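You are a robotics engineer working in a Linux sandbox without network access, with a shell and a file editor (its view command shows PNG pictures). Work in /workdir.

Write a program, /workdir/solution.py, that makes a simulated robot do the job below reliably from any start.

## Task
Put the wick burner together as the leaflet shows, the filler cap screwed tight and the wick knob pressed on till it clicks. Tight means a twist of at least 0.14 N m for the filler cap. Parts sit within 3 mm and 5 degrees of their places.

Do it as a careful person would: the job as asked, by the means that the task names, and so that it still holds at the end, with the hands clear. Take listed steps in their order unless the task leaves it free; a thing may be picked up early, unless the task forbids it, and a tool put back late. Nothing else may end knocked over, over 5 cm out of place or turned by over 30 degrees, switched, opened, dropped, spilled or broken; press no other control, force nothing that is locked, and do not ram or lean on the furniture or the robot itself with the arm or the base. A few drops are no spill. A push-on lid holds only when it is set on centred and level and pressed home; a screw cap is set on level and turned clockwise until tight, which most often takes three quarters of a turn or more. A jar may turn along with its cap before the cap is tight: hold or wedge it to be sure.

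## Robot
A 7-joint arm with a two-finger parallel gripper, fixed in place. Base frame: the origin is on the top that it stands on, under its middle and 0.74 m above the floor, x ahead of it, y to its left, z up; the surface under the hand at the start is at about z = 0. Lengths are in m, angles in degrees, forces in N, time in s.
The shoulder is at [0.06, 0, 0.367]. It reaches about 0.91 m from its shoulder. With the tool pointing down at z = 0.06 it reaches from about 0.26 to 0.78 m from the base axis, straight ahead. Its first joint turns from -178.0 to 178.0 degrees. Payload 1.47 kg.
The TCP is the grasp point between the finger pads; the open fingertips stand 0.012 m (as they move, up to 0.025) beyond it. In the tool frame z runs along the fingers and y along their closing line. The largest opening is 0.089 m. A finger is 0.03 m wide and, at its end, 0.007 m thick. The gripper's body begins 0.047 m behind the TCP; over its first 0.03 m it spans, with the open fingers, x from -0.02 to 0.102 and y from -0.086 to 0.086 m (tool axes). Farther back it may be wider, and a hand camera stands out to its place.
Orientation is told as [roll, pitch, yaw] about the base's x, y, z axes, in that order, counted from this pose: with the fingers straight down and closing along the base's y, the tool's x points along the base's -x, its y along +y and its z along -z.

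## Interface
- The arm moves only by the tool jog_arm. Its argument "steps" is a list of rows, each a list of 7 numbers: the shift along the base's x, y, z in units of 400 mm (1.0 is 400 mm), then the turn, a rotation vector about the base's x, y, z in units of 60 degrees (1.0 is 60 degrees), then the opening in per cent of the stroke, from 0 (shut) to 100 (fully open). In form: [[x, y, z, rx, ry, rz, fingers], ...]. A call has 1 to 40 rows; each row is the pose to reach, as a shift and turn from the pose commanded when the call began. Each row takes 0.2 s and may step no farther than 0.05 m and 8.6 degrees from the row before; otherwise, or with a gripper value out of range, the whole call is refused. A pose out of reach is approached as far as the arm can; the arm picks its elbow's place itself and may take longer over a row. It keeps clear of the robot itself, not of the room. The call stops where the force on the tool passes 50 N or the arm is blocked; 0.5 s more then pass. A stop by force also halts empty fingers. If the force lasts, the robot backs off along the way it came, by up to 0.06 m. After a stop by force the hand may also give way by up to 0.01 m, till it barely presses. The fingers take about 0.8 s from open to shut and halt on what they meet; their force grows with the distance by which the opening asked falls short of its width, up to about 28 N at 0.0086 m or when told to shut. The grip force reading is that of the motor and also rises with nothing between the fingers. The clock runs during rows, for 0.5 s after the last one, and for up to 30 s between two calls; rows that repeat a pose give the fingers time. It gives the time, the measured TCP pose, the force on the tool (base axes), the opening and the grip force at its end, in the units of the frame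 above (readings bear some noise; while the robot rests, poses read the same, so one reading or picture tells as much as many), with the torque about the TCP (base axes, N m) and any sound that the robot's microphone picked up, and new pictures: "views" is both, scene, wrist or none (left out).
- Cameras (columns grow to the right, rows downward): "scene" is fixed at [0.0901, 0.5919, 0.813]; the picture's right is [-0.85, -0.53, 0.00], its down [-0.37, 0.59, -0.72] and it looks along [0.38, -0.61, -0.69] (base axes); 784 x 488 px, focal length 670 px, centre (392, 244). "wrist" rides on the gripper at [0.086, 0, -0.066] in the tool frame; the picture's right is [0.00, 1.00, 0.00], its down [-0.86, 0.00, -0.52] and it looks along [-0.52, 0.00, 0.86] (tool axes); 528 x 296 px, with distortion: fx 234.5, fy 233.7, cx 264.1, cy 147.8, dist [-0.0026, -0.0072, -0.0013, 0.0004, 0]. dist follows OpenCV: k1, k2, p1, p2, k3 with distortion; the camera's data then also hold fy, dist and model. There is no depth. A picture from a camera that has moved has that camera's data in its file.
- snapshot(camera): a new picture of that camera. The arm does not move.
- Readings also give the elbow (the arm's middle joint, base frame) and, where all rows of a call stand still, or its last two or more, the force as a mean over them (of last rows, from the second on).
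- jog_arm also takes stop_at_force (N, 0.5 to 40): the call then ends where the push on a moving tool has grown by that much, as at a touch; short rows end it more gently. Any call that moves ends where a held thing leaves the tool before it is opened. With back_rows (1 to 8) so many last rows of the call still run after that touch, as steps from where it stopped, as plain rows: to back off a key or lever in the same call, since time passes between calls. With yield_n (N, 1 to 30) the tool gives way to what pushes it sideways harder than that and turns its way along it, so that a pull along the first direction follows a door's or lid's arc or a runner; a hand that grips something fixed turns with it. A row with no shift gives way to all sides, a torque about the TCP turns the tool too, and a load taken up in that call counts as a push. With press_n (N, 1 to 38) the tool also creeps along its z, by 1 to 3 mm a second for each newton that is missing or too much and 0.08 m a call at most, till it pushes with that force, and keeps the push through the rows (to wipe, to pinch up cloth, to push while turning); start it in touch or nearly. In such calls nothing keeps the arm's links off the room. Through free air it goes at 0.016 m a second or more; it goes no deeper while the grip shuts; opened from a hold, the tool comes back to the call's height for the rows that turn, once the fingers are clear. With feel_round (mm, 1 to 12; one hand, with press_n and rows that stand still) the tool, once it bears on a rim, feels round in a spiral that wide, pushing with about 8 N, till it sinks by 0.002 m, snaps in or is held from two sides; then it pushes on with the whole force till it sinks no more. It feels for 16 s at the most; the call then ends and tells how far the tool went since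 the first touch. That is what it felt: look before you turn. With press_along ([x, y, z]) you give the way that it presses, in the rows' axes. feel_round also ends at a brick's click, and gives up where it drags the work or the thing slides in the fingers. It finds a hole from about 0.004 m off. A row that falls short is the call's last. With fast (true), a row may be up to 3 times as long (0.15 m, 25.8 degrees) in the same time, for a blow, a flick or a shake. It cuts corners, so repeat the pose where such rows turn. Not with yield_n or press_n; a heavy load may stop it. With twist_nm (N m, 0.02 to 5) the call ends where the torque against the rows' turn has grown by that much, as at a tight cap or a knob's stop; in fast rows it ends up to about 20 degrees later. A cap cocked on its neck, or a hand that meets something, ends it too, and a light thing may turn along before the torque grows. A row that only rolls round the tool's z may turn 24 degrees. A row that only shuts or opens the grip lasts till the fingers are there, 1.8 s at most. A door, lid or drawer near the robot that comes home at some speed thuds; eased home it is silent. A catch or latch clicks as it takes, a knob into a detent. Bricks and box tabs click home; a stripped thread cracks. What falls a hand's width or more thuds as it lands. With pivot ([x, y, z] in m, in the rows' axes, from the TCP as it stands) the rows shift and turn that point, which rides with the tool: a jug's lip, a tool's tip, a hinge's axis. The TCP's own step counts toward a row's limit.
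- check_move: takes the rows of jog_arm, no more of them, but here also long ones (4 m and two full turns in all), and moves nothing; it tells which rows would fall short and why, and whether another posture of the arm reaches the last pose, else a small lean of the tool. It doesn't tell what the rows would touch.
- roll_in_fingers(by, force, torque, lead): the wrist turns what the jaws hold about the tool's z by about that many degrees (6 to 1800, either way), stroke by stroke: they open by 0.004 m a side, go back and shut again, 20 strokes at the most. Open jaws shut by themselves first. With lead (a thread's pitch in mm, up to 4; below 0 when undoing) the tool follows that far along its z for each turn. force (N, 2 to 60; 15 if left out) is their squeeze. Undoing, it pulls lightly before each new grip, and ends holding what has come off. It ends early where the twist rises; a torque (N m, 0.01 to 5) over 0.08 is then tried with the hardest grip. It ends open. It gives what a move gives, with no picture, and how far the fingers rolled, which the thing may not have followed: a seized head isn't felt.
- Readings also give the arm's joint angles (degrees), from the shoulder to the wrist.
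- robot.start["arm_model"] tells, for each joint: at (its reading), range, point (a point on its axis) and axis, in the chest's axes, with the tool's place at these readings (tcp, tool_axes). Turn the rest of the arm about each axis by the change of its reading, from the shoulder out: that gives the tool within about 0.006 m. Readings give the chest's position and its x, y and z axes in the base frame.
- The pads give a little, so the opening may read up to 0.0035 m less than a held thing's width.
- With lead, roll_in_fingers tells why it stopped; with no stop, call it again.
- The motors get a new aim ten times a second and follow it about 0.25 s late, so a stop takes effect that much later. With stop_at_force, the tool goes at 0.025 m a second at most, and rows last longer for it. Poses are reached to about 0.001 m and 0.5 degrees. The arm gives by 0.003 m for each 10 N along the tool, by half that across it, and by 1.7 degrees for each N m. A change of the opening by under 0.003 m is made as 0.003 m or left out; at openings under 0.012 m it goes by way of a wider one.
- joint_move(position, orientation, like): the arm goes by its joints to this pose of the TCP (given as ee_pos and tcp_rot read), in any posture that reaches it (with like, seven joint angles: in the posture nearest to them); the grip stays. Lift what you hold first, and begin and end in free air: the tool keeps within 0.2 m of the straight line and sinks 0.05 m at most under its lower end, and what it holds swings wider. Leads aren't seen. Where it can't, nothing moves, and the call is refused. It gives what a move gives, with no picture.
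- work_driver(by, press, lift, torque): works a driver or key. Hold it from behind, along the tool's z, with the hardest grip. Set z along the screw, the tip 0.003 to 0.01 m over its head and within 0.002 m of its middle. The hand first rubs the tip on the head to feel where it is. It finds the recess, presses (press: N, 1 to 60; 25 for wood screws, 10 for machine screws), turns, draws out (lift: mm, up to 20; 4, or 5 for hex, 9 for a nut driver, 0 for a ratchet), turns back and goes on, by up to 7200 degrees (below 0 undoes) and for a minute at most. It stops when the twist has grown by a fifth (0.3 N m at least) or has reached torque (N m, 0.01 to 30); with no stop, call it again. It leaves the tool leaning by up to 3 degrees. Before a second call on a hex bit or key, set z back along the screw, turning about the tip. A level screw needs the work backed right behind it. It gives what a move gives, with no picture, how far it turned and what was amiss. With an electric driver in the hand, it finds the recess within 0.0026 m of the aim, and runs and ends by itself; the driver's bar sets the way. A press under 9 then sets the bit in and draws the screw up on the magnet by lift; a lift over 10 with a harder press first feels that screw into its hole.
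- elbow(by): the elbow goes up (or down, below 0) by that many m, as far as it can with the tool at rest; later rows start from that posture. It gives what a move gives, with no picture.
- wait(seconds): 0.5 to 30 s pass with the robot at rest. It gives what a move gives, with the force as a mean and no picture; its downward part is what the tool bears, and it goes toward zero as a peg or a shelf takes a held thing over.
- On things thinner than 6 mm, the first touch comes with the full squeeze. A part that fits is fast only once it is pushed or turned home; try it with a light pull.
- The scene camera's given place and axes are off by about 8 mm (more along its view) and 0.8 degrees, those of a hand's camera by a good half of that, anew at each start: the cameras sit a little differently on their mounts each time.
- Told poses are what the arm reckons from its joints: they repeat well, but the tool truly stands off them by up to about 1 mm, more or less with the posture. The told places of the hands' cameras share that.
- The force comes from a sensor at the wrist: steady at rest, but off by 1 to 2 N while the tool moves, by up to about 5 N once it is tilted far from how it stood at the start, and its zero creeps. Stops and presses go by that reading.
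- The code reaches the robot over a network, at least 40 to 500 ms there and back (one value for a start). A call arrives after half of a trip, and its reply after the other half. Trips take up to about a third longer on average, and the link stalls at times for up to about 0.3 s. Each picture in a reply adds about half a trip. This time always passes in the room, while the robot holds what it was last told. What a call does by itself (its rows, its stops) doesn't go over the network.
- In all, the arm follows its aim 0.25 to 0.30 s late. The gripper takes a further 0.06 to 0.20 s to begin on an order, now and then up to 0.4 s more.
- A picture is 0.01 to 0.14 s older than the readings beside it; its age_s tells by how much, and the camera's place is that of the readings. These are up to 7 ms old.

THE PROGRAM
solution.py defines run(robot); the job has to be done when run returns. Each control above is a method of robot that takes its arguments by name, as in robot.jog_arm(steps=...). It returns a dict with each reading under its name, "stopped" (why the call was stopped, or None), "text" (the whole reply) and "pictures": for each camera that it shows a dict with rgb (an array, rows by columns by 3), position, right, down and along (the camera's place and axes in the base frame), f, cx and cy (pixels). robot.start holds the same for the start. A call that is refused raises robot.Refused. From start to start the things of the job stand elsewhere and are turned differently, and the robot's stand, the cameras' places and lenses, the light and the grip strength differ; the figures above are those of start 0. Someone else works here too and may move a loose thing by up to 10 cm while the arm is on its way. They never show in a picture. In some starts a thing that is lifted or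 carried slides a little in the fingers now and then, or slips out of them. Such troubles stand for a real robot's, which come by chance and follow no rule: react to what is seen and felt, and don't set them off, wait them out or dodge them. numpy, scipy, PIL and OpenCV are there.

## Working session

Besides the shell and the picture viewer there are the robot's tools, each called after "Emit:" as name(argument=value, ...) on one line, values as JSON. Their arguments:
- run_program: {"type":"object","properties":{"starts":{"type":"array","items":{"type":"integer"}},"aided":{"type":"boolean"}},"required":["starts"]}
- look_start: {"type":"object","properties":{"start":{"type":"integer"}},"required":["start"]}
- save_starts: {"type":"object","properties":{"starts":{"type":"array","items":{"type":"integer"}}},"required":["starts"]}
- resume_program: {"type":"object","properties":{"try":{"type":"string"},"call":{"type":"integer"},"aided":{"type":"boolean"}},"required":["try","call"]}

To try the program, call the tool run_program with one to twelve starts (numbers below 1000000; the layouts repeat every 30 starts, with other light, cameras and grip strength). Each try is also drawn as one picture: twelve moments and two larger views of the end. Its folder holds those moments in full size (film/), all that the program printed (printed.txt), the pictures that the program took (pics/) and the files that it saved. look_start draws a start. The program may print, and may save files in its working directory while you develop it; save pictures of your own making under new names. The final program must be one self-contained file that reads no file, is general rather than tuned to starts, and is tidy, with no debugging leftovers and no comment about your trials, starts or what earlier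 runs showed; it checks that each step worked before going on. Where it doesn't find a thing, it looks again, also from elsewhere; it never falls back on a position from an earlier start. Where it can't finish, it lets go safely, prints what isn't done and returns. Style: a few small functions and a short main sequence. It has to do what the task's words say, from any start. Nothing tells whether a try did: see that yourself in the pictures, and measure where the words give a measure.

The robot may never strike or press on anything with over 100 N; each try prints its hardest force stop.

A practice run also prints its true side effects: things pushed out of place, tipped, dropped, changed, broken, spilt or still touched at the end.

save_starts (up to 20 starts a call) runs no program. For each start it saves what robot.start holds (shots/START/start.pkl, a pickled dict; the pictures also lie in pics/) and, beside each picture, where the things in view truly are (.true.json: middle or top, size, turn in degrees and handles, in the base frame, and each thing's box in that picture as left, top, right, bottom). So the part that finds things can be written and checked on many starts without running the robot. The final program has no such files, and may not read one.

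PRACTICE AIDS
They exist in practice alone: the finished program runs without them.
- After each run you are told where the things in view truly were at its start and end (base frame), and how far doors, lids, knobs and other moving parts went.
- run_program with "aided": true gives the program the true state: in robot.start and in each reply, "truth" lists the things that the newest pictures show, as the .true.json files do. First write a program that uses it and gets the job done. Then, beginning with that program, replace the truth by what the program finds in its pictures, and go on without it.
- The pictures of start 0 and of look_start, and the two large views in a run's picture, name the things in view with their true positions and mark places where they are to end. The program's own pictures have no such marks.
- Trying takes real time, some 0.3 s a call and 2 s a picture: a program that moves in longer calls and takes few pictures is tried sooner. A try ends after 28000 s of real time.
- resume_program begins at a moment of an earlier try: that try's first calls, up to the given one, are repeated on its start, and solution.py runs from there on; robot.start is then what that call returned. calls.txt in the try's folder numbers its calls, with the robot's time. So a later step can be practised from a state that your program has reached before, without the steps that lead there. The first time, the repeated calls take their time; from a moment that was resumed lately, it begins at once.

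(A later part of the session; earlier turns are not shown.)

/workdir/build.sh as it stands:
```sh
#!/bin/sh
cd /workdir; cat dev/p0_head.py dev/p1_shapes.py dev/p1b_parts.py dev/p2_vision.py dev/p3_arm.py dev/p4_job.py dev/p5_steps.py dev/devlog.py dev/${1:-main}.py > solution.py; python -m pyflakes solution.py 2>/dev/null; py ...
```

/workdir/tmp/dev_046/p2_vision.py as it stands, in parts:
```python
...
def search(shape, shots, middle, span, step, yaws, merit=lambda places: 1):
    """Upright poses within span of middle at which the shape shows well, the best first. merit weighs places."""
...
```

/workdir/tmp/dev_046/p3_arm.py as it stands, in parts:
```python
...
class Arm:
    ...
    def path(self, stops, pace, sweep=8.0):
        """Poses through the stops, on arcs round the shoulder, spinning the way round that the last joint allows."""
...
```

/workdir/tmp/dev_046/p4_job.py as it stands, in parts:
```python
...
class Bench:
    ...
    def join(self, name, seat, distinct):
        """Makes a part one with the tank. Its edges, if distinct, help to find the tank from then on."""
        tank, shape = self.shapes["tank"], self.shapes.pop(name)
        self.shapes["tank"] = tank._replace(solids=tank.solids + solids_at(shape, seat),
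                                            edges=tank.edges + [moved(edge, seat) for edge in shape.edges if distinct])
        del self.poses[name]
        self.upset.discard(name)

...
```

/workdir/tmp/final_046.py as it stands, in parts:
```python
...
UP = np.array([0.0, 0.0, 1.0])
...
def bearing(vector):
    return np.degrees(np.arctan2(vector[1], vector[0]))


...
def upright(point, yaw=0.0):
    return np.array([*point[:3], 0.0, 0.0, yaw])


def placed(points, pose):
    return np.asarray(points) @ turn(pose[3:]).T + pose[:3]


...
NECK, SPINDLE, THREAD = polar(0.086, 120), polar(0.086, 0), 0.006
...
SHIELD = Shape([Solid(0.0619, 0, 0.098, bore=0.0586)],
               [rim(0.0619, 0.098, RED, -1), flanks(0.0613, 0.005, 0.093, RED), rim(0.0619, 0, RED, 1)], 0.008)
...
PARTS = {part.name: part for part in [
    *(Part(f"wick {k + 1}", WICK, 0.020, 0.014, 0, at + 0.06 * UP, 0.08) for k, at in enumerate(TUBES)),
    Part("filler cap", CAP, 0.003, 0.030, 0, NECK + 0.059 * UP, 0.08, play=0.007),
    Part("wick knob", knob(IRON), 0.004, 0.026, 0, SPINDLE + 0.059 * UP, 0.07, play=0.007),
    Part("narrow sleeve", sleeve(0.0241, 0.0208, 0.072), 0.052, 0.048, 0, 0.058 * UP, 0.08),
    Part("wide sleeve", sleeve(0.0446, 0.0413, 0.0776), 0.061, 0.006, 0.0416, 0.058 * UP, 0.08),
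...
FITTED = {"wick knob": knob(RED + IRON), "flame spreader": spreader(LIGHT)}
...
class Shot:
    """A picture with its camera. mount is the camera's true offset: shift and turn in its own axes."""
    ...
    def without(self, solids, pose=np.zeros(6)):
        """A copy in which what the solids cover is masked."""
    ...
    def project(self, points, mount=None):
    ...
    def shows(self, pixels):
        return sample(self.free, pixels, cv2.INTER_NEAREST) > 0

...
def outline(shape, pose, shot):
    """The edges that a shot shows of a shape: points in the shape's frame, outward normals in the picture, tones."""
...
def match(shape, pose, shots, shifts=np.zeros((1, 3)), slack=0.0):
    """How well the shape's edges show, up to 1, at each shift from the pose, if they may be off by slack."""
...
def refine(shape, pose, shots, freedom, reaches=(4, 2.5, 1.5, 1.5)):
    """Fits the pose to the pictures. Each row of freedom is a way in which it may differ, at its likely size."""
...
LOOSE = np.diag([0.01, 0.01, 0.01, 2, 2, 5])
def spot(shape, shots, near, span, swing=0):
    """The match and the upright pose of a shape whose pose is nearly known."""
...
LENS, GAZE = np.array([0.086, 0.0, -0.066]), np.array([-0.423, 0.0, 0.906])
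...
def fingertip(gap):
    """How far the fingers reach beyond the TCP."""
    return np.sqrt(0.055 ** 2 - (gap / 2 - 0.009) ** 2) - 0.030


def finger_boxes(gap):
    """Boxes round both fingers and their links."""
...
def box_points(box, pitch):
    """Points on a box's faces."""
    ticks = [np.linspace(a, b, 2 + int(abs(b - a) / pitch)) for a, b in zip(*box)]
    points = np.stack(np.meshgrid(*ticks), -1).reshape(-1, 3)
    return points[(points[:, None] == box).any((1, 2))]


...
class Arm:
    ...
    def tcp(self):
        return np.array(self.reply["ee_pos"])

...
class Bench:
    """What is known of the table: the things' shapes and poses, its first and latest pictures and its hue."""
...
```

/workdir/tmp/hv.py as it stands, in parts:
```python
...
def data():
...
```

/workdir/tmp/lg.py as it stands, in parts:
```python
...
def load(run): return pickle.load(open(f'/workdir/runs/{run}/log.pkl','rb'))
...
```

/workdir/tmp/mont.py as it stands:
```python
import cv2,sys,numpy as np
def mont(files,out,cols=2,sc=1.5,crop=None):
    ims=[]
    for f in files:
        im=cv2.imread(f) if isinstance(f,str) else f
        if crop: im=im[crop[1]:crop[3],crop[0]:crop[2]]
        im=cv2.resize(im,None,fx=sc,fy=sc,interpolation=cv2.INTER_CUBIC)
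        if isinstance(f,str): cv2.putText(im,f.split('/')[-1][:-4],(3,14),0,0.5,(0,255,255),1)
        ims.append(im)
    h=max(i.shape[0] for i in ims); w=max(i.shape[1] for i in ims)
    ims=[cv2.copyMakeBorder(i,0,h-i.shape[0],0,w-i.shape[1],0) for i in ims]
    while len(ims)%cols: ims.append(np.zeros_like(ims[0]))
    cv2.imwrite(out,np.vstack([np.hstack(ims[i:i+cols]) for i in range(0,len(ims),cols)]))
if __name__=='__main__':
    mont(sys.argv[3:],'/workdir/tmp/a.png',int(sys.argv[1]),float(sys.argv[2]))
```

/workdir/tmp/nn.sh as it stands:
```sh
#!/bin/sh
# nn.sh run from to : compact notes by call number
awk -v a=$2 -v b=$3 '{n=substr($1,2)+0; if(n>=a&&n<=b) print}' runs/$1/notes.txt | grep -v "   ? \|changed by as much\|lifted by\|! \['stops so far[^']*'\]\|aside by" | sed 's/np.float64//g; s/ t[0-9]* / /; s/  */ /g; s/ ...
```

View /workdir/tmp/b.png

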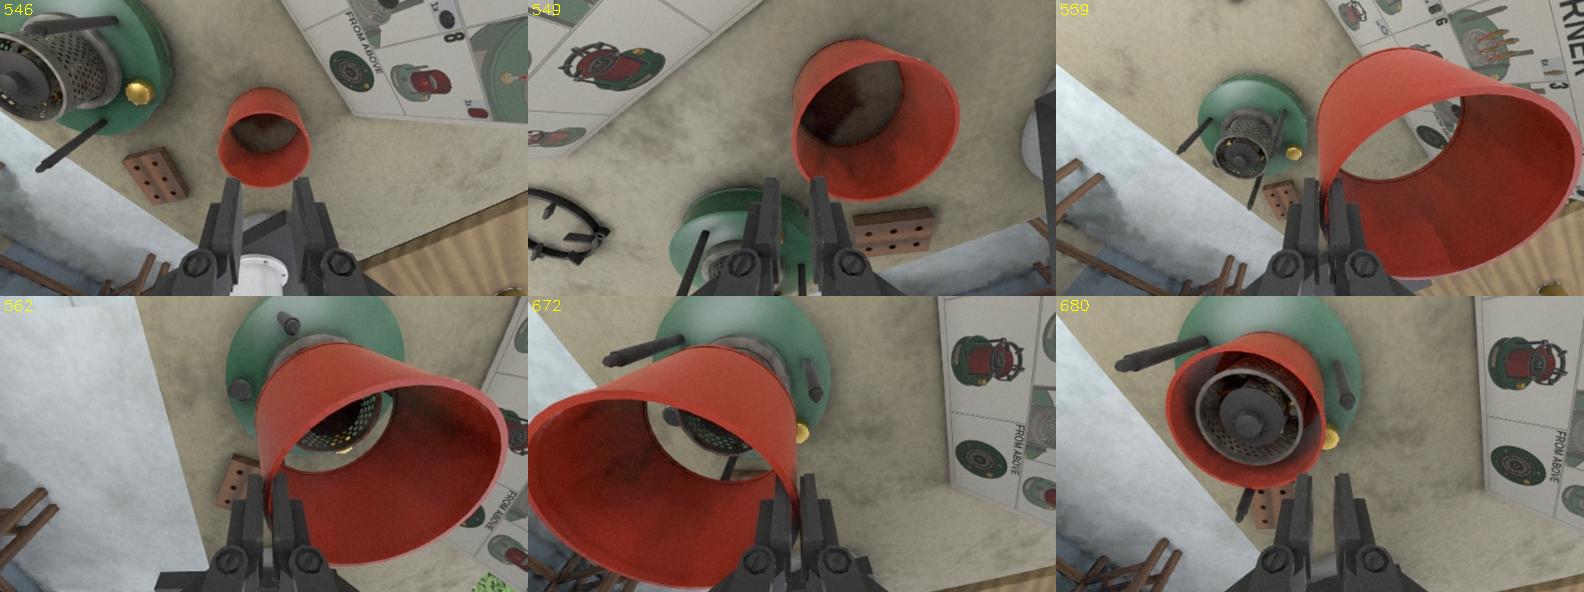

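View /workdir/tmp/a.png

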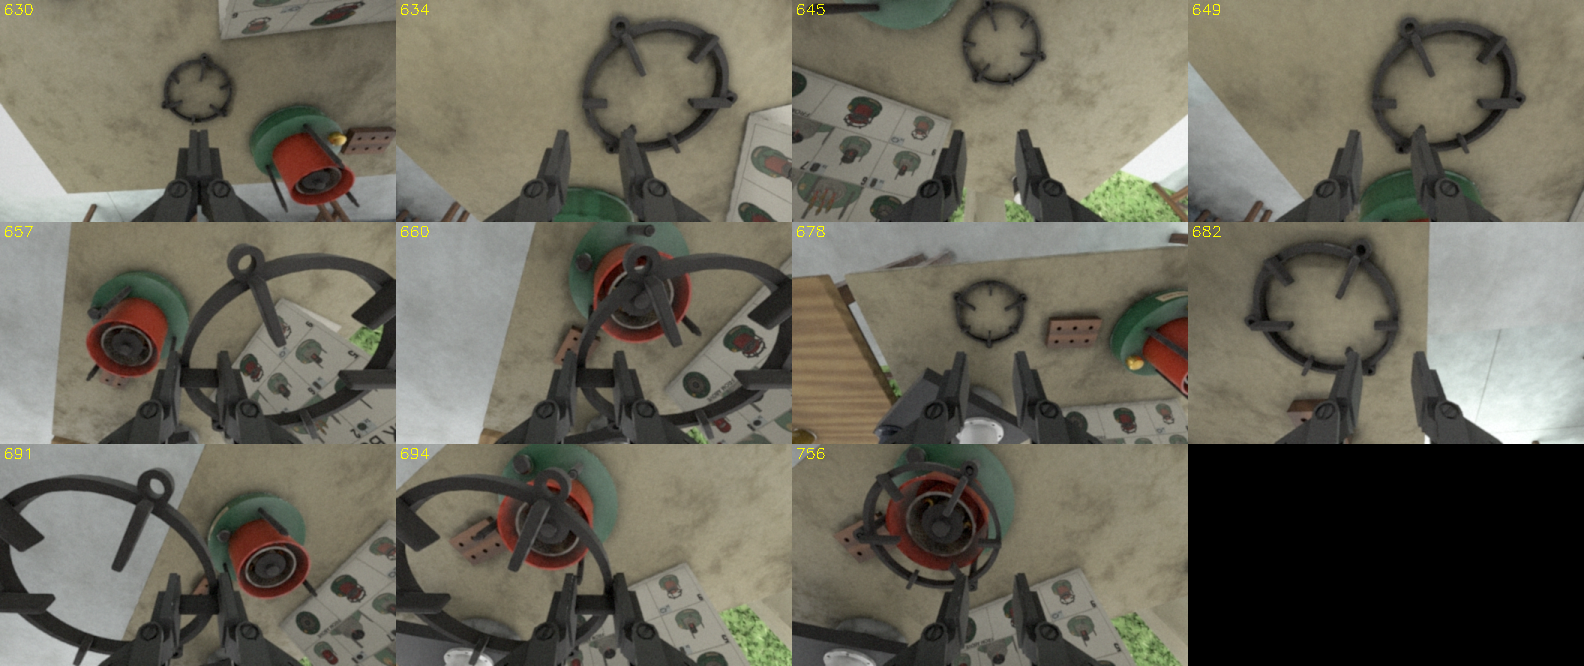

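```bash
cd /workdir && cat > dev/e18.py <<'EOF'
def run(robot):
    r = robot.start
    print({k: r.get(k) for k in ("ee_pos", "tcp_rot", "force", "ft_torque", "finger_gap", "grip_force", "stopped")})
    for cam in ("scene", "wrist"):
        r = robot.snapshot(camera=cam)
    seen = {}
    for cam in ("scene", "wrist"):
        for t in robot.snapshot(camera=cam).get("truth") or []:
            seen[t["name"]] = t
    for n, t in seen.items():
        if n in ("stove tank", "wind shield", "pan support", "narrow burner sleeve"):
            print(n, {k: v for k, v in t.items() if k not in ("box", "name", "handles")})
EOF
./build.sh e18
```

```text
(no output)
```

Emit:
resume_program(try="046_start196", call=514, aided=true)

```text
start 196: the program ran to its end; ended at 994 s after 4 calls; force stops 0; side effects: ws shield is still touched; picture: runs/048_start196/film.png
truly, at the start (base frame, m): stove tank middle [0.501, -0.061, 0.086], turned 177.0 degrees; stove wick middle [0.346, 0.043, 0.025], turned 157.0 degrees; stove wick middle [0.313, 0.057, 0.025], turned 157.0 degrees; stove wick middle [0.28, 0.071, 0.025], turned 157.0 degrees; stove wick middle [0.332, 0.01, 0.025], turned 157.0 degrees; stove wick middle [0.299, 0.024, 0.025], turned 157.0 degrees; stove wick middle [0.266, 0.038, 0.025], turned 157.0 degrees; narrow burner sleeve middle [0.661, 0.01, 0.036], turned -172.0 degrees; flame spreader middle [0.755, 0.087, 0.012], turned -159.0 degrees; wide burner sleeve middle [0.684, -0.09, 0.039], turned 176.0 degrees; wind shield middle [0.267, -0.186, 0.049], turned 172.0 degrees; pan support middle [0.751, -0.258, 0.013], turned 169.0 degrees; filler cap middle [0.889, -0.027, 0.009], turned 171.0 degrees; wick knob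 middle [0.272, -0.069, 0.011], turned -158.0 degrees; leaflet middle [0.395, -0.408, 0.133], turned 180.0 degrees; wick holder middle [0.306, 0.041, 0.011], turned 157.0 degrees
truly, at the end (base frame, m): stove tank middle [0.501, -0.063, 0.086], turned 178.0 degrees; stove wick middle [0.486, -0.034, 0.081], turned 152.0 degrees; stove wick middle [0.517, -0.092, 0.081], turned 164.0 degrees; stove wick middle [0.534, -0.064, 0.081], turned 16.0 degrees; narrow burner sleeve middle [0.502, -0.063, 0.094], turned -169.0 degrees; flame spreader middle [0.502, -0.064, 0.135], turned -179.0 degrees; wide burner sleeve middle [0.501, -0.061, 0.097], turned 160.0 degrees; wind shield middle [0.502, -0.062, 0.101], turned -64.0 degrees; pan support middle [0.751, -0.258, 0.013], turned 169.0 degrees; wick knob middle [0.504, 0.023, 0.069], turned 162.0 degrees; wick holder middle [0.306, 0.041, 0.011], turned 157.0 degrees; leaflet middle [0.395, -0.408, 0.133], turned 180.0 degrees
{'ee_pos': [0.5033, -0.0028, 0.1695], 'tcp_rot': [-0.1, -0.1, 178.9], 'force': [0.1, 1.2, 0.3], 'ft_torque': [-0.08, 0.05, -0.01], 'finger_gap': 0.0043, 'grip_force': 26.0, 'stopped': "stopped in row 8: the force on the tool changed by as much as was asked; the commanded pose now lies on the row's line, as far along as the tool got"}
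stove tank {'centre': [0.501, -0.063, 0.086], 'size': [0.21, 0.21, 0.172], 'yaw': 178.0, 'tilt': 0, 'foot_top_z': [0.0, 0.172]}
narrow burner sleeve {'centre': [0.502, -0.063, 0.094], 'size': [0.049, 0.049, 0.072], 'yaw': -169.0, 'tilt': 0, 'foot_top_z': [0.058, 0.13]}
wind shield {'centre': [0.502, -0.062, 0.101], 'size': [0.125, 0.125, 0.098], 'yaw': -64.0, 'tilt': 0, 'foot_top_z': [0.052, 0.15]}
pan support {'centre': [0.751, -0.258, 0.013], 'size': [0.159, 0.165, 0.026], 'yaw': 169.0, 'tilt': 0, 'foot_top_z': [0.0, 0.026]}
```

Emit:
resume_program(try="046_start192", call=642, aided=true)

```text
start 192: the program ran to its end; ended at 1265 s after 4 calls; force stops 0; side effects: ws grate is still touched; picture: runs/049_start192/film.png
truly, at the start (base frame, m): stove tank middle [0.532, -0.161, 0.086], turned 136.0 degrees; stove wick middle [0.436, -0.017, 0.025], turned 132.0 degrees; stove wick middle [0.412, 0.01, 0.025], turned 132.0 degrees; stove wick middle [0.388, 0.036, 0.025], turned 132.0 degrees; stove wick middle [0.409, -0.041, 0.025], turned 132.0 degrees; stove wick middle [0.385, -0.015, 0.025], turned 132.0 degrees; stove wick middle [0.361, 0.012, 0.025], turned 132.0 degrees; narrow burner sleeve middle [0.673, -0.255, 0.036], turned 130.0 degrees; flame spreader middle [0.754, -0.196, 0.012], turned 116.0 degrees; wide burner sleeve middle [0.575, -0.373, 0.039], turned 130.0 degrees; wind shield middle [0.275, -0.104, 0.049], turned 128.0 degrees; pan support middle [0.656, -0.566, 0.013], turned 120.0 degrees; filler cap middle [0.681, -0.343, 0.009], turned 117.0 degrees; wick knob middle [0.498, 0.077, 0.011], turned 140.0 degrees; wick holder middle [0.398, -0.002, 0.011], turned 132.0 degrees
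truly, at the end (base frame, m): stove tank middle [0.532, -0.162, 0.086], turned 136.0 degrees; stove wick middle [0.556, -0.185, 0.081], turned 159.0 degrees; stove wick middle [0.524, -0.194, 0.081], turned 171.0 degrees; stove wick middle [0.541, -0.13, 0.081], turned 89.0 degrees; narrow burner sleeve middle [0.533, -0.162, 0.094], turned 86.0 degrees; flame spreader middle [0.534, -0.163, 0.135], turned 102.0 degrees; wide burner sleeve middle [0.531, -0.162, 0.097], turned 163.0 degrees; wind shield middle [0.533, -0.162, 0.101], turned 130.0 degrees; pan support middle [0.532, -0.154, 0.185], turned 18.0 degrees; wick knob middle [0.592, -0.1, 0.069], turned 168.0 degrees; wick holder middle [0.398, -0.003, 0.011], turned 132.0 degrees; leaflet middle [0.252, -0.406, 0.133], turned 137.0 degrees
{'ee_pos': [0.553, -0.2206, 0.2018], 'tcp_rot': [0.1, -0.2, -160.8], 'force': [0.7, -0.5, -1.5], 'ft_torque': [-0.06, 0.04, 0.02], 'finger_gap': 0.026, 'grip_force': 28.3, 'stopped': "stopped in row 8: the force on the tool changed by as much as was asked; the commanded pose now lies on the row's line, as far along as the tool got"}
stove tank {'centre': [0.532, -0.162, 0.086], 'size': [0.21, 0.21, 0.172], 'yaw': 136.0, 'tilt': 0, 'foot_top_z': [0.0, 0.172]}
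narrow burner sleeve {'centre': [0.533, -0.162, 0.094], 'size': [0.049, 0.049, 0.072], 'yaw': 86.0, 'tilt': 0, 'foot_top_z': [0.058, 0.13]}
wind shield {'centre': [0.533, -0.162, 0.101], 'size': [0.125, 0.125, 0.098], 'yaw': 130.0, 'tilt': 0, 'foot_top_z': [0.052, 0.15]}
pan support {'centre': [0.532, -0.154, 0.185], 'size': [0.159, 0.165, 0.026], 'yaw': 18.0, 'tilt': 0, 'foot_top_z': [0.172, 0.198]}
```

Emit:
resume_program(try="046_start192", call=609, aided=true)

```text
start 192: the program ran to its end; ended at 1198 s after 4 calls; force stops 0; side effects: ws grate is still touched; picture: runs/050_start192/film.png
truly, at the start (base frame, m): stove tank middle [0.532, -0.161, 0.086], turned 136.0 degrees; stove wick middle [0.436, -0.017, 0.025], turned 132.0 degrees; stove wick middle [0.412, 0.01, 0.025], turned 132.0 degrees; stove wick middle [0.388, 0.036, 0.025], turned 132.0 degrees; stove wick middle [0.409, -0.041, 0.025], turned 132.0 degrees; stove wick middle [0.385, -0.015, 0.025], turned 132.0 degrees; stove wick middle [0.361, 0.012, 0.025], turned 132.0 degrees; narrow burner sleeve middle [0.673, -0.255, 0.036], turned 130.0 degrees; flame spreader middle [0.754, -0.196, 0.012], turned 116.0 degrees; wide burner sleeve middle [0.575, -0.373, 0.039], turned 130.0 degrees; wind shield middle [0.275, -0.104, 0.049], turned 128.0 degrees; pan support middle [0.656, -0.566, 0.013], turned 120.0 degrees; filler cap middle [0.681, -0.343, 0.009], turned 117.0 degrees; wick knob middle [0.498, 0.077, 0.011], turned 140.0 degrees; wick holder middle [0.398, -0.002, 0.011], turned 132.0 degrees
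truly, at the end (base frame, m): stove tank middle [0.532, -0.162, 0.086], turned 136.0 degrees; stove wick middle [0.556, -0.185, 0.081], turned 159.0 degrees; stove wick middle [0.524, -0.194, 0.081], turned 171.0 degrees; stove wick middle [0.541, -0.13, 0.081], turned 89.0 degrees; narrow burner sleeve middle [0.533, -0.162, 0.094], turned 86.0 degrees; flame spreader middle [0.534, -0.163, 0.135], turned 102.0 degrees; wide burner sleeve middle [0.531, -0.162, 0.097], turned 163.0 degrees; wind shield middle [0.533, -0.162, 0.101], turned 130.0 degrees; pan support middle [0.53, -0.166, 0.165], turned 146.0 degrees; wick knob middle [0.592, -0.1, 0.069], turned 168.0 degrees; wick holder middle [0.398, -0.003, 0.011], turned 132.0 degrees; leaflet middle [0.252, -0.406, 0.133], turned 137.0 degrees
{'ee_pos': [0.5676, -0.1078, 0.1848], 'tcp_rot': [0.0, -0.8, 148.1], 'force': [1.2, -1.2, -2.3], 'ft_torque': [0.22, 0.11, 0.06], 'finger_gap': 0.026, 'grip_force': 28.3, 'stopped': None}
stove tank {'centre': [0.532, -0.162, 0.086], 'size': [0.21, 0.21, 0.172], 'yaw': 136.0, 'tilt': 0, 'foot_top_z': [0.0, 0.172]}
narrow burner sleeve {'centre': [0.533, -0.162, 0.094], 'size': [0.049, 0.049, 0.072], 'yaw': 86.0, 'tilt': 0, 'foot_top_z': [0.058, 0.13]}
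wind shield {'centre': [0.533, -0.162, 0.101], 'size': [0.125, 0.125, 0.098], 'yaw': 130.0, 'tilt': 0, 'foot_top_z': [0.052, 0.15]}
pan support {'centre': [0.53, -0.166, 0.165], 'size': [0.159, 0.165, 0.026], 'yaw': 146.0, 'tilt': 0, 'foot_top_z': [0.152, 0.178]}
```

```bash
cd /workdir && cat runs/046_start196/pics/562_wrist.json; cat > tmp/sl3.py <<'EOF'
import json,cv2,numpy as np
exec(open('/workdir/tmp/final_046.py').read())
def pic(f):
    d=json.load(open(f+'.json')); d={k:(np.array(v) if isinstance(v,list) else v) for k,v in d.items()}; d['rgb']=cv2.imread(f+'.png')[...,::-1]; return d
for n in (559,562):
    d=pic(f'/workdir/runs/046_start196/pics/{n}_wrist')
    R=np.array([d['right'],d['down'],d['along']]).T
    T=np.array([[0,1,0],[-.857,0,-.515],[-.515,0,.857]]).T
    axes=R@T.T; tcp=d['position']-axes@LENS
    fingers=[tcp+box_points(b,1)@axes.T for b in finger_boxes(0.0043)]
    s=Shot(d,np.zeros(6),fingers)
    for side in (1,):
        foot=tcp+axes@np.array([0,0.0593*side,0.081+fingertip(0.005)])
        print(n,tcp.round(4),foot.round(4),[round(float(match(SHIELD,upright(foot-k*1e-3*UP),[s])[0]),2) for k in range(-2,20)])
        f=refine(SHIELD,upright(foot-0.006*UP),[s],LOOSE,(12,8,6,4,2.5,1.5,1.5)); print(((f[:3]-foot)*1e3).round(1),f[3:].round(1),match(SHIELD,f,[s]))
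EOF
python tmp/sl3.py
```

```text
{"position": [0.588, -0.0078, 0.329], "right": [-0.0298, -0.9996, -0.0007], "down": [-0.8521, 0.0251, 0.5228], "along": [-0.5226, 0.0161, -0.8525], "f": 234.5, "cx": 264.1, "cy": 147.8, "fy": 233.7, "dist": [-0.0026, -0.0072, -0.0013, 0.0004, 0], "model": "radial", "age_s": 0.028}559 [ 0.5206 -0.2458  0.3919] [ 0.4832 -0.2927  0.2867] [0.0, -0.0, 0.02, 0.09, 0.22, 0.35, 0.42, 0.45, 0.48, 0.47, 0.49, 0.56, 0.68, 0.64, 0.61, 0.66, 0.45, 0.4, 0.34, 0.36, 0.34, 0.3]
[ -1.3   0.3 -12.8] [ 0.9  2.  -0.1] [0.66910745]
562 [ 0.5015 -0.0052  0.2638] [ 0.4987 -0.0644  0.1581] [0.13, 0.14, 0.13, 0.14, 0.13, 0.11, 0.12, 0.11, 0.11, 0.08, 0.11, 0.12, 0.12, 0.13, 0.14, 0.15, 0.14, 0.16, 0.22, 0.28, 0.37, 0.47]
[-5.6 -9.6 -3.5] [ 0.1 -0.1 -0. ] [0.10949865]
```

```bash
cd /workdir && cat tmp/lg.py; cat > tmp/ty.py <<'EOF'
import glob,re,sys,numpy as np
for d in sorted(sum([glob.glob('runs/0%s_*'%k) for k in sys.argv[1:]],[])):
    try: N=open(d+'/notes.txt').read().split('\n')
    except: continue
    out=[];on=False
    for l in N:
        if '===== wind shield' in l: on=True
        if '===== pan support' in l: out.append('|')
        m=re.search(r'(tank above|tank sighted|pan support hover by sight|pan support hover by grip) ?([\d.]*).*yaw (\S+) \[(.*)\]',l)
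        if on and m:
            e=(float(m.group(4).split()[-1])-float(m.group(3))+60)%120-60
            out.append('%s%s:%+.1f'%({'tank above':'a','tank sighted':'s','pan support hover by sight':'S','pan support hover by grip':'G'}[m.group(1)],m.group(2)[1:],e))
    print(d[5:8],d[14:],' '.join(out))
EOF
python tmp/ty.py 42 44 47; python - <<'EOF'
import sys; sys.path.insert(0,'/workdir/tmp')
import os; os.chdir('/workdir')
from lg import load
for r in ('047_start196','047_start192'): print([v for t,v in load(r) if t=='mount'])
EOF
```

```text
import pickle,sys,cv2,numpy as np
sys.path.insert(0,'/workdir/tmp')
from mont import mont
def load(run): return pickle.load(open(f'/workdir/runs/{run}/log.pkl','rb'))
def bgr(rep,cam='wrist',gam=1.0):
    im=rep['pictures'][cam]['rgb'][...,::-1]
    return (255*(im/255.)**gam).astype(np.uint8)
042 168 a.53:+30.0 s.41:+29.9 s.39:+29.6 | a.50:+30.2 G:+30.2 S:+30.0 s.58:+29.7 s.42:+29.7
042 169 a.65:+29.7 s.54:+29.4 s.59:+29.8 | a.55:+29.5 G:+30.7 S:+30.5 s.55:+29.7 s.41:+29.5
042 170 a.50:+30.4 s.38:+22.6 s.32:+31.1 | a.51:+30.5 G:+30.5 S:+30.8 s.55:+30.5 s.42:+30.6
042 171 a.53:+29.7 s.59:+29.7 s.57:+30.0 | a.54:+29.9 G:+30.9 S:+30.1 s.62:+29.9 s.48:+29.8
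042 172 a.53:+30.0 s.28:+29.9 s.44:+29.7 | a.58:+29.9 G:+30.7 S:+30.4 s.59:+30.0 s.46:+29.6
042 173 a.51:+30.2 s.43:+29.8 s.44:+30.3 | a.45:+30.0 G:+31.1 S:+30.6 s.59:+30.4 s.40:+30.3
042 174 a.42:+31.0 s.46:+30.8 s.44:+30.6 | a.52:+30.1 G:+31.1 S:+30.9 s.60:+30.5 s.47:+30.4
042 175 a.62:+30.0 s.52:+29.8 s.49:+30.0 | a.51:+29.9 G:+29.7 S:+29.1 s.62:+30.1 s.44:+30.0
042 176 a.44:+30.2 s.42:+30.1 s.36:+29.8 | a.60:+29.8 G:+29.9 S:+29.0 s.48:+29.9 s.40:+29.9
042 177 
042 178 a.60:+30.0 s.40:+30.0 s.42:+30.3 | a.51:+30.3 G:+31.4 S:+29.7 s.61:+30.1 s.42:+30.3
042 179 a.49:+30.2 s.46:+29.9 s.43:+30.2 | a.47:+30.8 G:+31.6 S:+30.2 s.60:+30.3 s.45:+30.1
044 180 a.52:+30.1 s.44:+30.7 s.57:+30.2 | a.47:+30.3 G:+31.1 S:+30.1 s.64:+30.2 s.48:+30.0
044 181 a.59:+30.7 s.49:+30.6 s.50:+30.8 | a.67:+30.9 G:+31.0 S:+30.0 s.53:+30.8 s.42:+30.9
044 182 a.29:+30.4 s.25:+33.2 s.28:+31.2 | a.52:+30.1 G:+30.3 S:+30.2 s.46:+30.2 s.39:+30.0
044 183 a.57:+30.1 s.54:+29.8 s.49:+30.0 | a.54:+30.5 G:+30.2 S:+29.6 s.59:+30.2 s.50:+30.0
044 184 a.29:+29.5 s.46:+29.4 s.44:+29.7 | a.55:+29.6 G:+30.8 S:+30.6 s.49:+29.8 s.39:+29.9
044 185 a.58:+29.7 s.43:+29.5 s.45:+29.5 | a.48:+29.6 G:+29.6 S:+29.1 s.61:+29.8 s.48:+29.8
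044 186 a.37:+29.9 s.48:+29.5 s.45:+29.6 | a.50:+29.8 G:+31.7 S:+30.2 s.54:+29.5 s.39:+29.5
044 187 a.57:+30.2 s.51:+29.9 s.53:+30.2 | a.52:+29.9 G:+30.2 S:+29.7 s.50:+30.0 s.47:+30.1
044 188 a.55:+29.6 s.52:+29.6 s.48:+29.9 | a.49:+29.6 G:+30.7 S:+29.9 s.62:+29.9 s.46:+29.6
044 189 a.54:+30.7 s.51:+30.7 s.44:+30.9 | a.48:+30.9 G:+31.5 S:+30.8 s.58:+30.7 s.46:+30.5
044 190 a.55:+29.9 s.51:+30.0 s.51:+30.1 | a.56:+30.0 G:+30.8 S:+30.5 s.62:+30.2 s.45:+30.0
044 191 a.51:+29.7 s.49:+30.5 s.48:+30.2 | a.43:+30.4 G:+30.2 S:+30.2 s.61:+30.2 s.45:+30.1
047 192 a.43:+29.2 s.37:+31.0 s.45:+31.0 | a.40:+28.5 G:+30.8 S:+30.0 s.49:+31.5 s.35:+26.3
047 196 
047 201 a.53:+29.8 s.56:+29.8 s.54:+30.0 | a.40:+29.9 G:+30.0 S:+30.0 s.59:+29.8 s.43:+27.7
[array([-0.00086962,  0.0001959 , -0.00084532, -0.00568741, -0.02199897,
        0.03417563])]
[array([-5.40871337e-05,  1.48990339e-03, -4.57830017e-03, -4.47087625e-02,
        5.94090130e-02,  7.08886467e-02])]
```

```bash
cd /workdir && cat > tmp/ty2.py <<'EOF'
import json,cv2,numpy as np,sys
sys.path.insert(0,'/workdir/tmp')
from lg import load
np.set_printoptions(suppress=True,precision=4,linewidth=200)
exec(open(sys.argv[1] if len(sys.argv)>1 else '/workdir/tmp/final_046.py').read())
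def pic(f):
    d=json.load(open(f+'.json')); d={k:(np.array(v) if isinstance(v,list) else v) for k,v in d.items()}; d['rgb']=cv2.imread(f+'.png')[...,::-1]; return d
def hand(d):
    R=np.array([d['right'],d['down'],d['along']]).T
    T=np.array([[0,1,0],[-.857,0,-.515],[-.515,0,.857]]).T
    axes=R@T.T; u,_,v=np.linalg.svd(axes); axes=u@v
    return d['position']-axes@LENS,axes
def built(upto):
    b=Bench()
    for n,p in PARTS.items():
        if n==upto: break
        b.poses[n]=0; seat=upright(p.seat-(THREAD*UP if n=='filler cap' else 0)); b.join(n,seat,n not in FITTED and n!='wide sleeve')
    return b
def draw(shape,pose,s,col,im):
    p,n,t=outline(shape,pose,s); px=s.project(placed(p,pose)); ok=s.shows(px[None])[0]
    for q in px[ok]: cv2.circle(im,tuple(np.int32(q*3+1)),1,col,-1)
def canvas(s):
    im=cv2.resize(np.uint8(255*(s.data['rgb'][...,::-1]/255)**.7),None,fx=3,fy=3,interpolation=cv2.INTER_CUBIC); m=cv2.resize(s.free,None,fx=3,fy=3,interpolation=0)==0; im[m]=im[m]*0.75+np.array([60,0,0]); return im
if __name__=='__main__':
    mount=[v for t,v in load('047_start192') if t=='mount'][0]
    b=built('pan support'); shape=b.shapes['tank']; true=upright([.532,-.162,0],136+30); ims=[]
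    for n in (657,660,691,694):
        d=pic(f'/workdir/runs/046_start192/pics/{n}_wrist'); tcp,axes=hand(d)
        s=Shot(d,mount,[tcp+box_points(x,1)@axes.T for x in finger_boxes(0.026)])
        side=1 if n<680 else -1; sup=PARTS['pan support']
        foot=tcp+axes@np.array([0,0.0627*side,0.004+fingertip(.026)]); p=upright(foot,bearing(tcp-foot))
        s=s.without(sup.shape.solids,p)
        sc,f=spot(shape,[s],true,0.004,12)
        print(n,round(sc,2),f-true,[round(float(match(shape,upright(f,true[5]+k),[s])[0]),2) for k in range(-12,13,2)])
        im=canvas(s); draw(shape,f,s,(0,255,255),im); c=np.int32(s.project(true[None,:3]+0.08*UP)[0]*3); ims.append(cv2.getRectSubPix(im,(700,560),(float(c[0]),float(max(c[1],280)))))
    cv2.imwrite('/workdir/tmp/a.png',np.vstack([np.hstack(ims[:2]),np.hstack(ims[2:])]))
    mount=[v for t,v in load('047_start196') if t=='mount'][0]
    for n in (559,562,669,672):
        d=pic(f'/workdir/runs/046_start196/pics/{n}_wrist'); tcp,axes=hand(d)
        s=Shot(d,mount,[tcp+box_points(x,1)@axes.T for x in finger_boxes(0.0043)])
        foot=tcp+axes@np.array([0,0.0593*(1 if n<600 else -1),0.081+fingertip(0.005)])
        print(n,[round(float(match(SHIELD,upright(foot-k*1e-3*UP),[s])[0]),2) for k in range(-2,28)])
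EOF
python tmp/ty2.py
```

```text
657 0.37 [-0.0006 -0.0008  0.      0.      0.     -1.7834] [0.23, 0.2, 0.22, 0.3, 0.34, 0.36, 0.34, 0.34, 0.32, 0.28, 0.27, 0.28, 0.27]
660 0.51 [ 0.001  -0.0005  0.      0.      0.      0.6267] [0.32, 0.34, 0.32, 0.34, 0.44, 0.47, 0.5, 0.5, 0.42, 0.37, 0.35, 0.3, 0.28]
691 0.45 [0.0056 0.0004 0.     0.     0.     0.569 ] [0.16, 0.13, 0.19, 0.25, 0.28, 0.4, 0.45, 0.38, 0.33, 0.27, 0.22, 0.21, 0.2]
694 0.42 [0.0017 0.0002 0.     0.     0.     2.0466] [0.23, 0.23, 0.24, 0.16, 0.2, 0.23, 0.3, 0.42, 0.32, 0.24, 0.25, 0.19, 0.18]
559 [0.05, 0.03, -0.01, -0.03, 0.01, 0.07, 0.14, 0.23, 0.34, 0.4, 0.45, 0.58, 0.68, 0.63, 0.61, 0.57, 0.42, 0.4, 0.34, 0.36, 0.35, 0.29, 0.31, 0.34, 0.27, 0.25, 0.24, 0.24, 0.23, 0.18]
562 [0.11, 0.13, 0.13, 0.14, 0.12, 0.12, 0.13, 0.12, 0.11, 0.09, 0.12, 0.15, 0.14, 0.15, 0.15, 0.15, 0.16, 0.18, 0.25, 0.32, 0.39, 0.47, 0.43, 0.35, 0.41, 0.36, 0.24, 0.23, 0.2, 0.2]
669 [0.49, 0.51, 0.61, 0.69, 0.67, 0.66, 0.51, 0.42, 0.38, 0.38, 0.4, 0.34, 0.24, 0.24, 0.22, 0.21, 0.19, 0.15, 0.11, 0.14, 0.09, 0.08, 0.1, 0.08, 0.08, 0.1, 0.05, 0.05, 0.06, 0.04]
672 [0.53, 0.52, 0.68, 0.7, 0.68, 0.68, 0.49, 0.42, 0.44, 0.44, 0.42, 0.33, 0.33, 0.35, 0.28, 0.24, 0.25, 0.23, 0.23, 0.18, 0.22, 0.18, 0.18, 0.18, 0.16, 0.17, 0.18, 0.19, 0.13, 0.15]
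```

View /workdir/tmp/a.png

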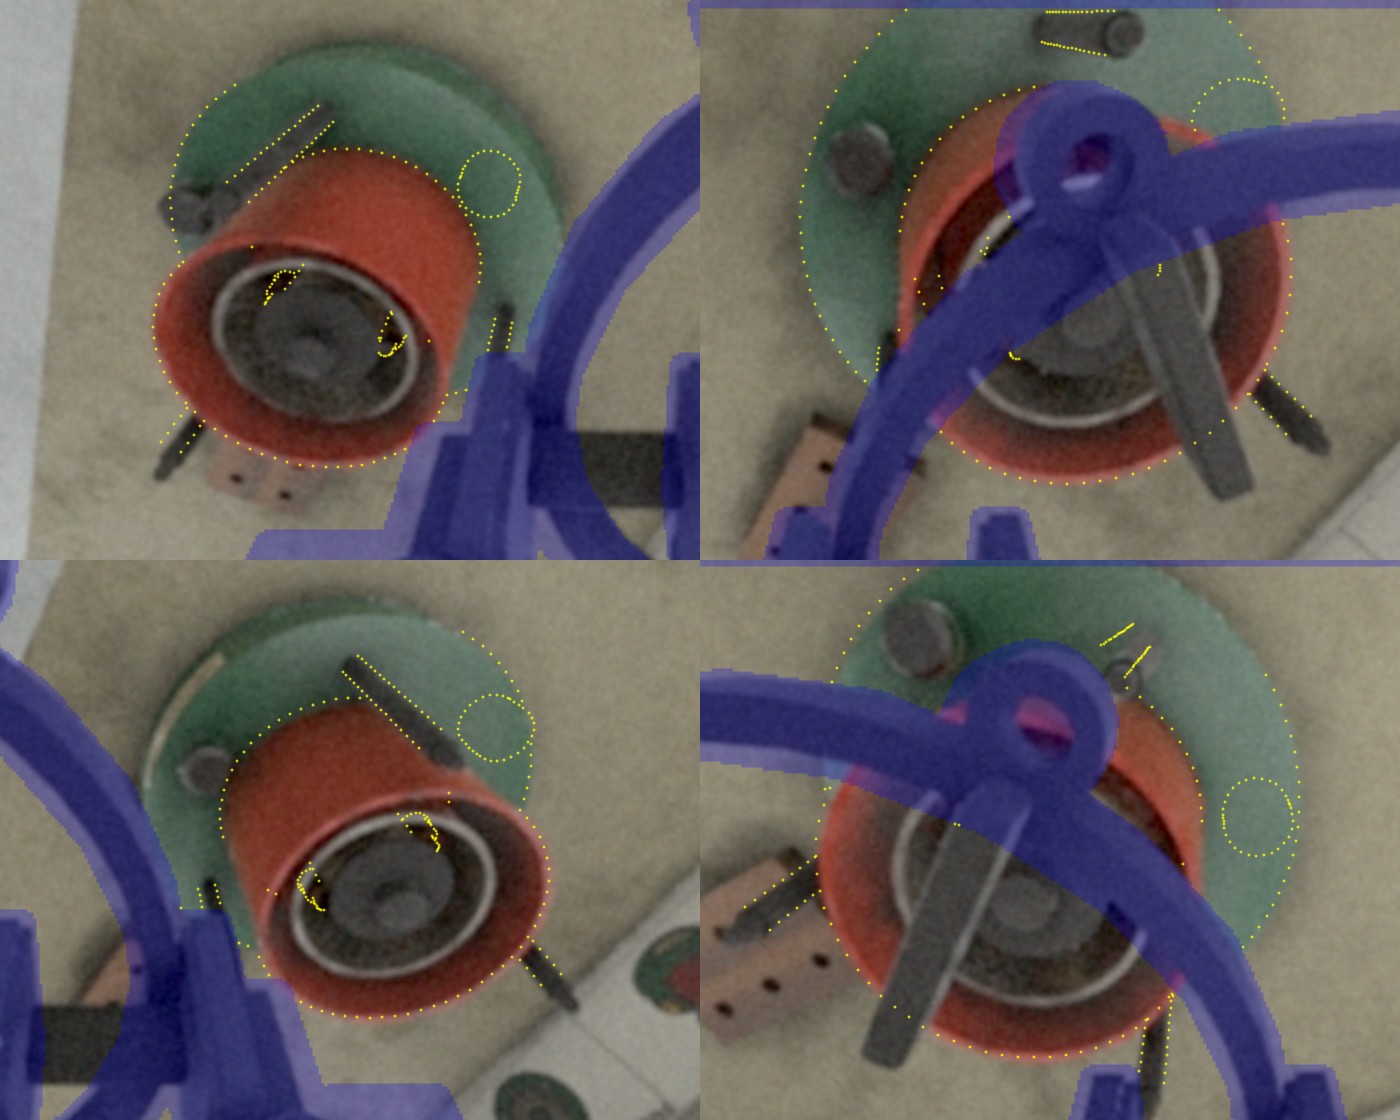

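```bash
cd /workdir && sed -i 's/136+30)/46)/' tmp/ty2.py && python tmp/ty2.py | head -4; sh tmp/nn.sh 047_start192 330 600 200 | grep "tank\|=====\|done" | cut -c1-170
```

```text
657 0.46 [-0.0011 -0.0007  0.      0.      0.     -0.2128] [0.28, 0.27, 0.28, 0.37, 0.42, 0.46, 0.45, 0.42, 0.38, 0.36, 0.35, 0.36, 0.35]
660 0.57 [ 0.001  -0.0005  0.      0.      0.      0.5402] [0.34, 0.34, 0.34, 0.38, 0.48, 0.52, 0.58, 0.56, 0.49, 0.44, 0.41, 0.41, 0.37]
691 0.55 [0.0053 0.0002 0.     0.     0.     0.5742] [0.21, 0.21, 0.27, 0.3, 0.35, 0.48, 0.56, 0.46, 0.38, 0.33, 0.28, 0.26, 0.25]
694 0.5 [0.0016 0.0003 0.     0.     0.     2.0611] [0.28, 0.29, 0.31, 0.2, 0.23, 0.28, 0.37, 0.5, 0.39, 0.31, 0.3, 0.22, 0.24]
#350 tank sighted 0.56 [ 0.532 -0.163 0. ]  [-0.9 0.6 0. ] tilt 0 yaw 136.0 [ 0. 0. 46.7] 
#350 filler cap done 0.72 off 0.7 [ 0.449 -0.143 0.053]  [-0.8 1.2 0. ] tilt 0 yaw 112.0 [ 0. 0. 46.7] 
#350 ===== wick knob
#367 tank above 0.54 [ 0.53 -0.163 0. ]  [1. 0.9 0. ] tilt 0 yaw 136.0 [ 0. 0. 46.5] 
#370 tank sighted 0.47 [ 0.532 -0.164 0. ]  [-1.4 2.4 0. ] tilt 0 yaw 136.0 [ 0. 0. 46.5] 
#381 tank sighted 0.51 [ 0.532 -0.164 0. ]  [-1.2 2.4 0. ] tilt 0 yaw 136.0 [ 0. 0. 46.7] 
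#400 tank sighted 0.55 [ 0.533 -0.164 0. ]  [-0.7 1.9 0. ] tilt 0 yaw 136.0 [ 0. 0. 46.5] 
#400 wick knob done 0.58 off 0.8 [ 0.591 -0.102 0.059]  [-0.2 1.6 -1. ] tilt 0 yaw 169.0 [ 0. 0. 46.5] 
#400 ===== narrow sleeve
#416 tank above 0.54 [ 0.53 -0.163 0. ]  [2.3 0.8 0. ] tilt 0 yaw 136.0 [ 0. 0. 46.1] 
#419 tank sighted 0.56 [ 0.532 -0.163 0. ]  [-0.4 0.7 0. ] tilt 0 yaw 136.0 [ 0. 0. 46.5] 
#428 tank sighted 0.57 [ 0.533 -0.163 0. ]  [-0.7 1.1 0. ] tilt 0 yaw 136.0 [ 0. 0. 46.7] 
#428 narrow sleeve done 0.25 off 0.2 [ 0.533 -0.163 0.058]  [-0.7 1. 0. ] tilt 0 yaw 81.0 [ 0. 0. 46.7] 
#428 ===== wide sleeve
#444 tank above 0.56 [ 0.53 -0.163 0. ]  [2.2 1. 0. ] tilt 0 yaw 136.0 [ 0. 0. 46.3] 
#447 tank sighted 0.50 [ 0.532 -0.164 0. ]  [-0.2 1.6 0. ] tilt 0 yaw 136.0 [ 0. 0. 46.4] 
#456 tank sighted 0.52 [ 0.533 -0.163 0. ]  [-0.5 1.4 0. ] tilt 0 yaw 136.0 [ 0. 0. 46.7] 
#456 wide sleeve done 0.61 off 0.1 [ 0.533 -0.163 0.058]  [-0.6 1.4 0. ] tilt 0 yaw 150.0 [ 0. 0. 46.7] 
#456 ===== flame spreader
#473 tank above 0.46 [ 0.533 -0.164 0. ]  [-1.1 1.6 0. ] tilt 0 yaw 136.0 [ 0. 0. 46.5] 
#476 tank sighted 0.44 [ 0.532 -0.163 0. ]  [-0.5 1.4 0. ] tilt 0 yaw 136.0 [ 0. 0. 46.6] 
#485 tank sighted 0.46 [ 0.532 -0.164 0. ]  [-0.2 1.6 0. ] tilt 0 yaw 136.0 [ 0. 0. 46.6] 
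#485 flame spreader done 0.64 off 0.9 [ 0.533 -0.164 0.123]  [0.1 1.2 0. ] tilt 0 yaw 102.0 [ 0. 0. 46.6] 
#485 ===== wind shield
#502 tank above 0.43 [ 0.53 -0.163 0. ]  [2. 1.1 0. ] tilt 0 yaw 136.0 [ 0. 0. 45.2] 
#505 tank sighted 0.37 [ 0.532 -0.162 0. ]  [-0.3 0.1 0. ] tilt 0 yaw 136.0 [ 0. 0. 47.] 
#514 tank sighted 0.45 [ 0.532 -0.162 0. ]  [-0.2 0.4 0. ] tilt 0 yaw 136.0 [ 0. 0. 47.] 
#514 wind shield done 0.81 off 0.5 [ 0.532 -0.162 0.052]  [-0.1 0.8 0. ] tilt 0 yaw 128.0 [ 0. 0. 47.] 
#514 ===== pan support
#544 tank above 0.40 [ 0.53 -0.163 0. ]  [1.7 1. 0. ] tilt 0 yaw 136.0 [ 0. 0. 44.5] 
#547 tank sighted 0.49 [ 0.533 -0.162 0. ]  [-0.7 0.4 0. ] tilt 0 yaw 136.0 [ 0. 0. 47.5] 
#556 tank sighted 0.35 [ 0.533 -0.163 0. ]  [-1. 1.3 0. ] tilt 0 yaw 136.0 [ 0. 0. 42.3] 
#556 pan support done 0.38 off 0.3 [ 0.533 -0.163 0.16 ]  [-5.8 -3.9 0. ] tilt 0 yaw 136.0 [ 0. 0. 41.5] 
```

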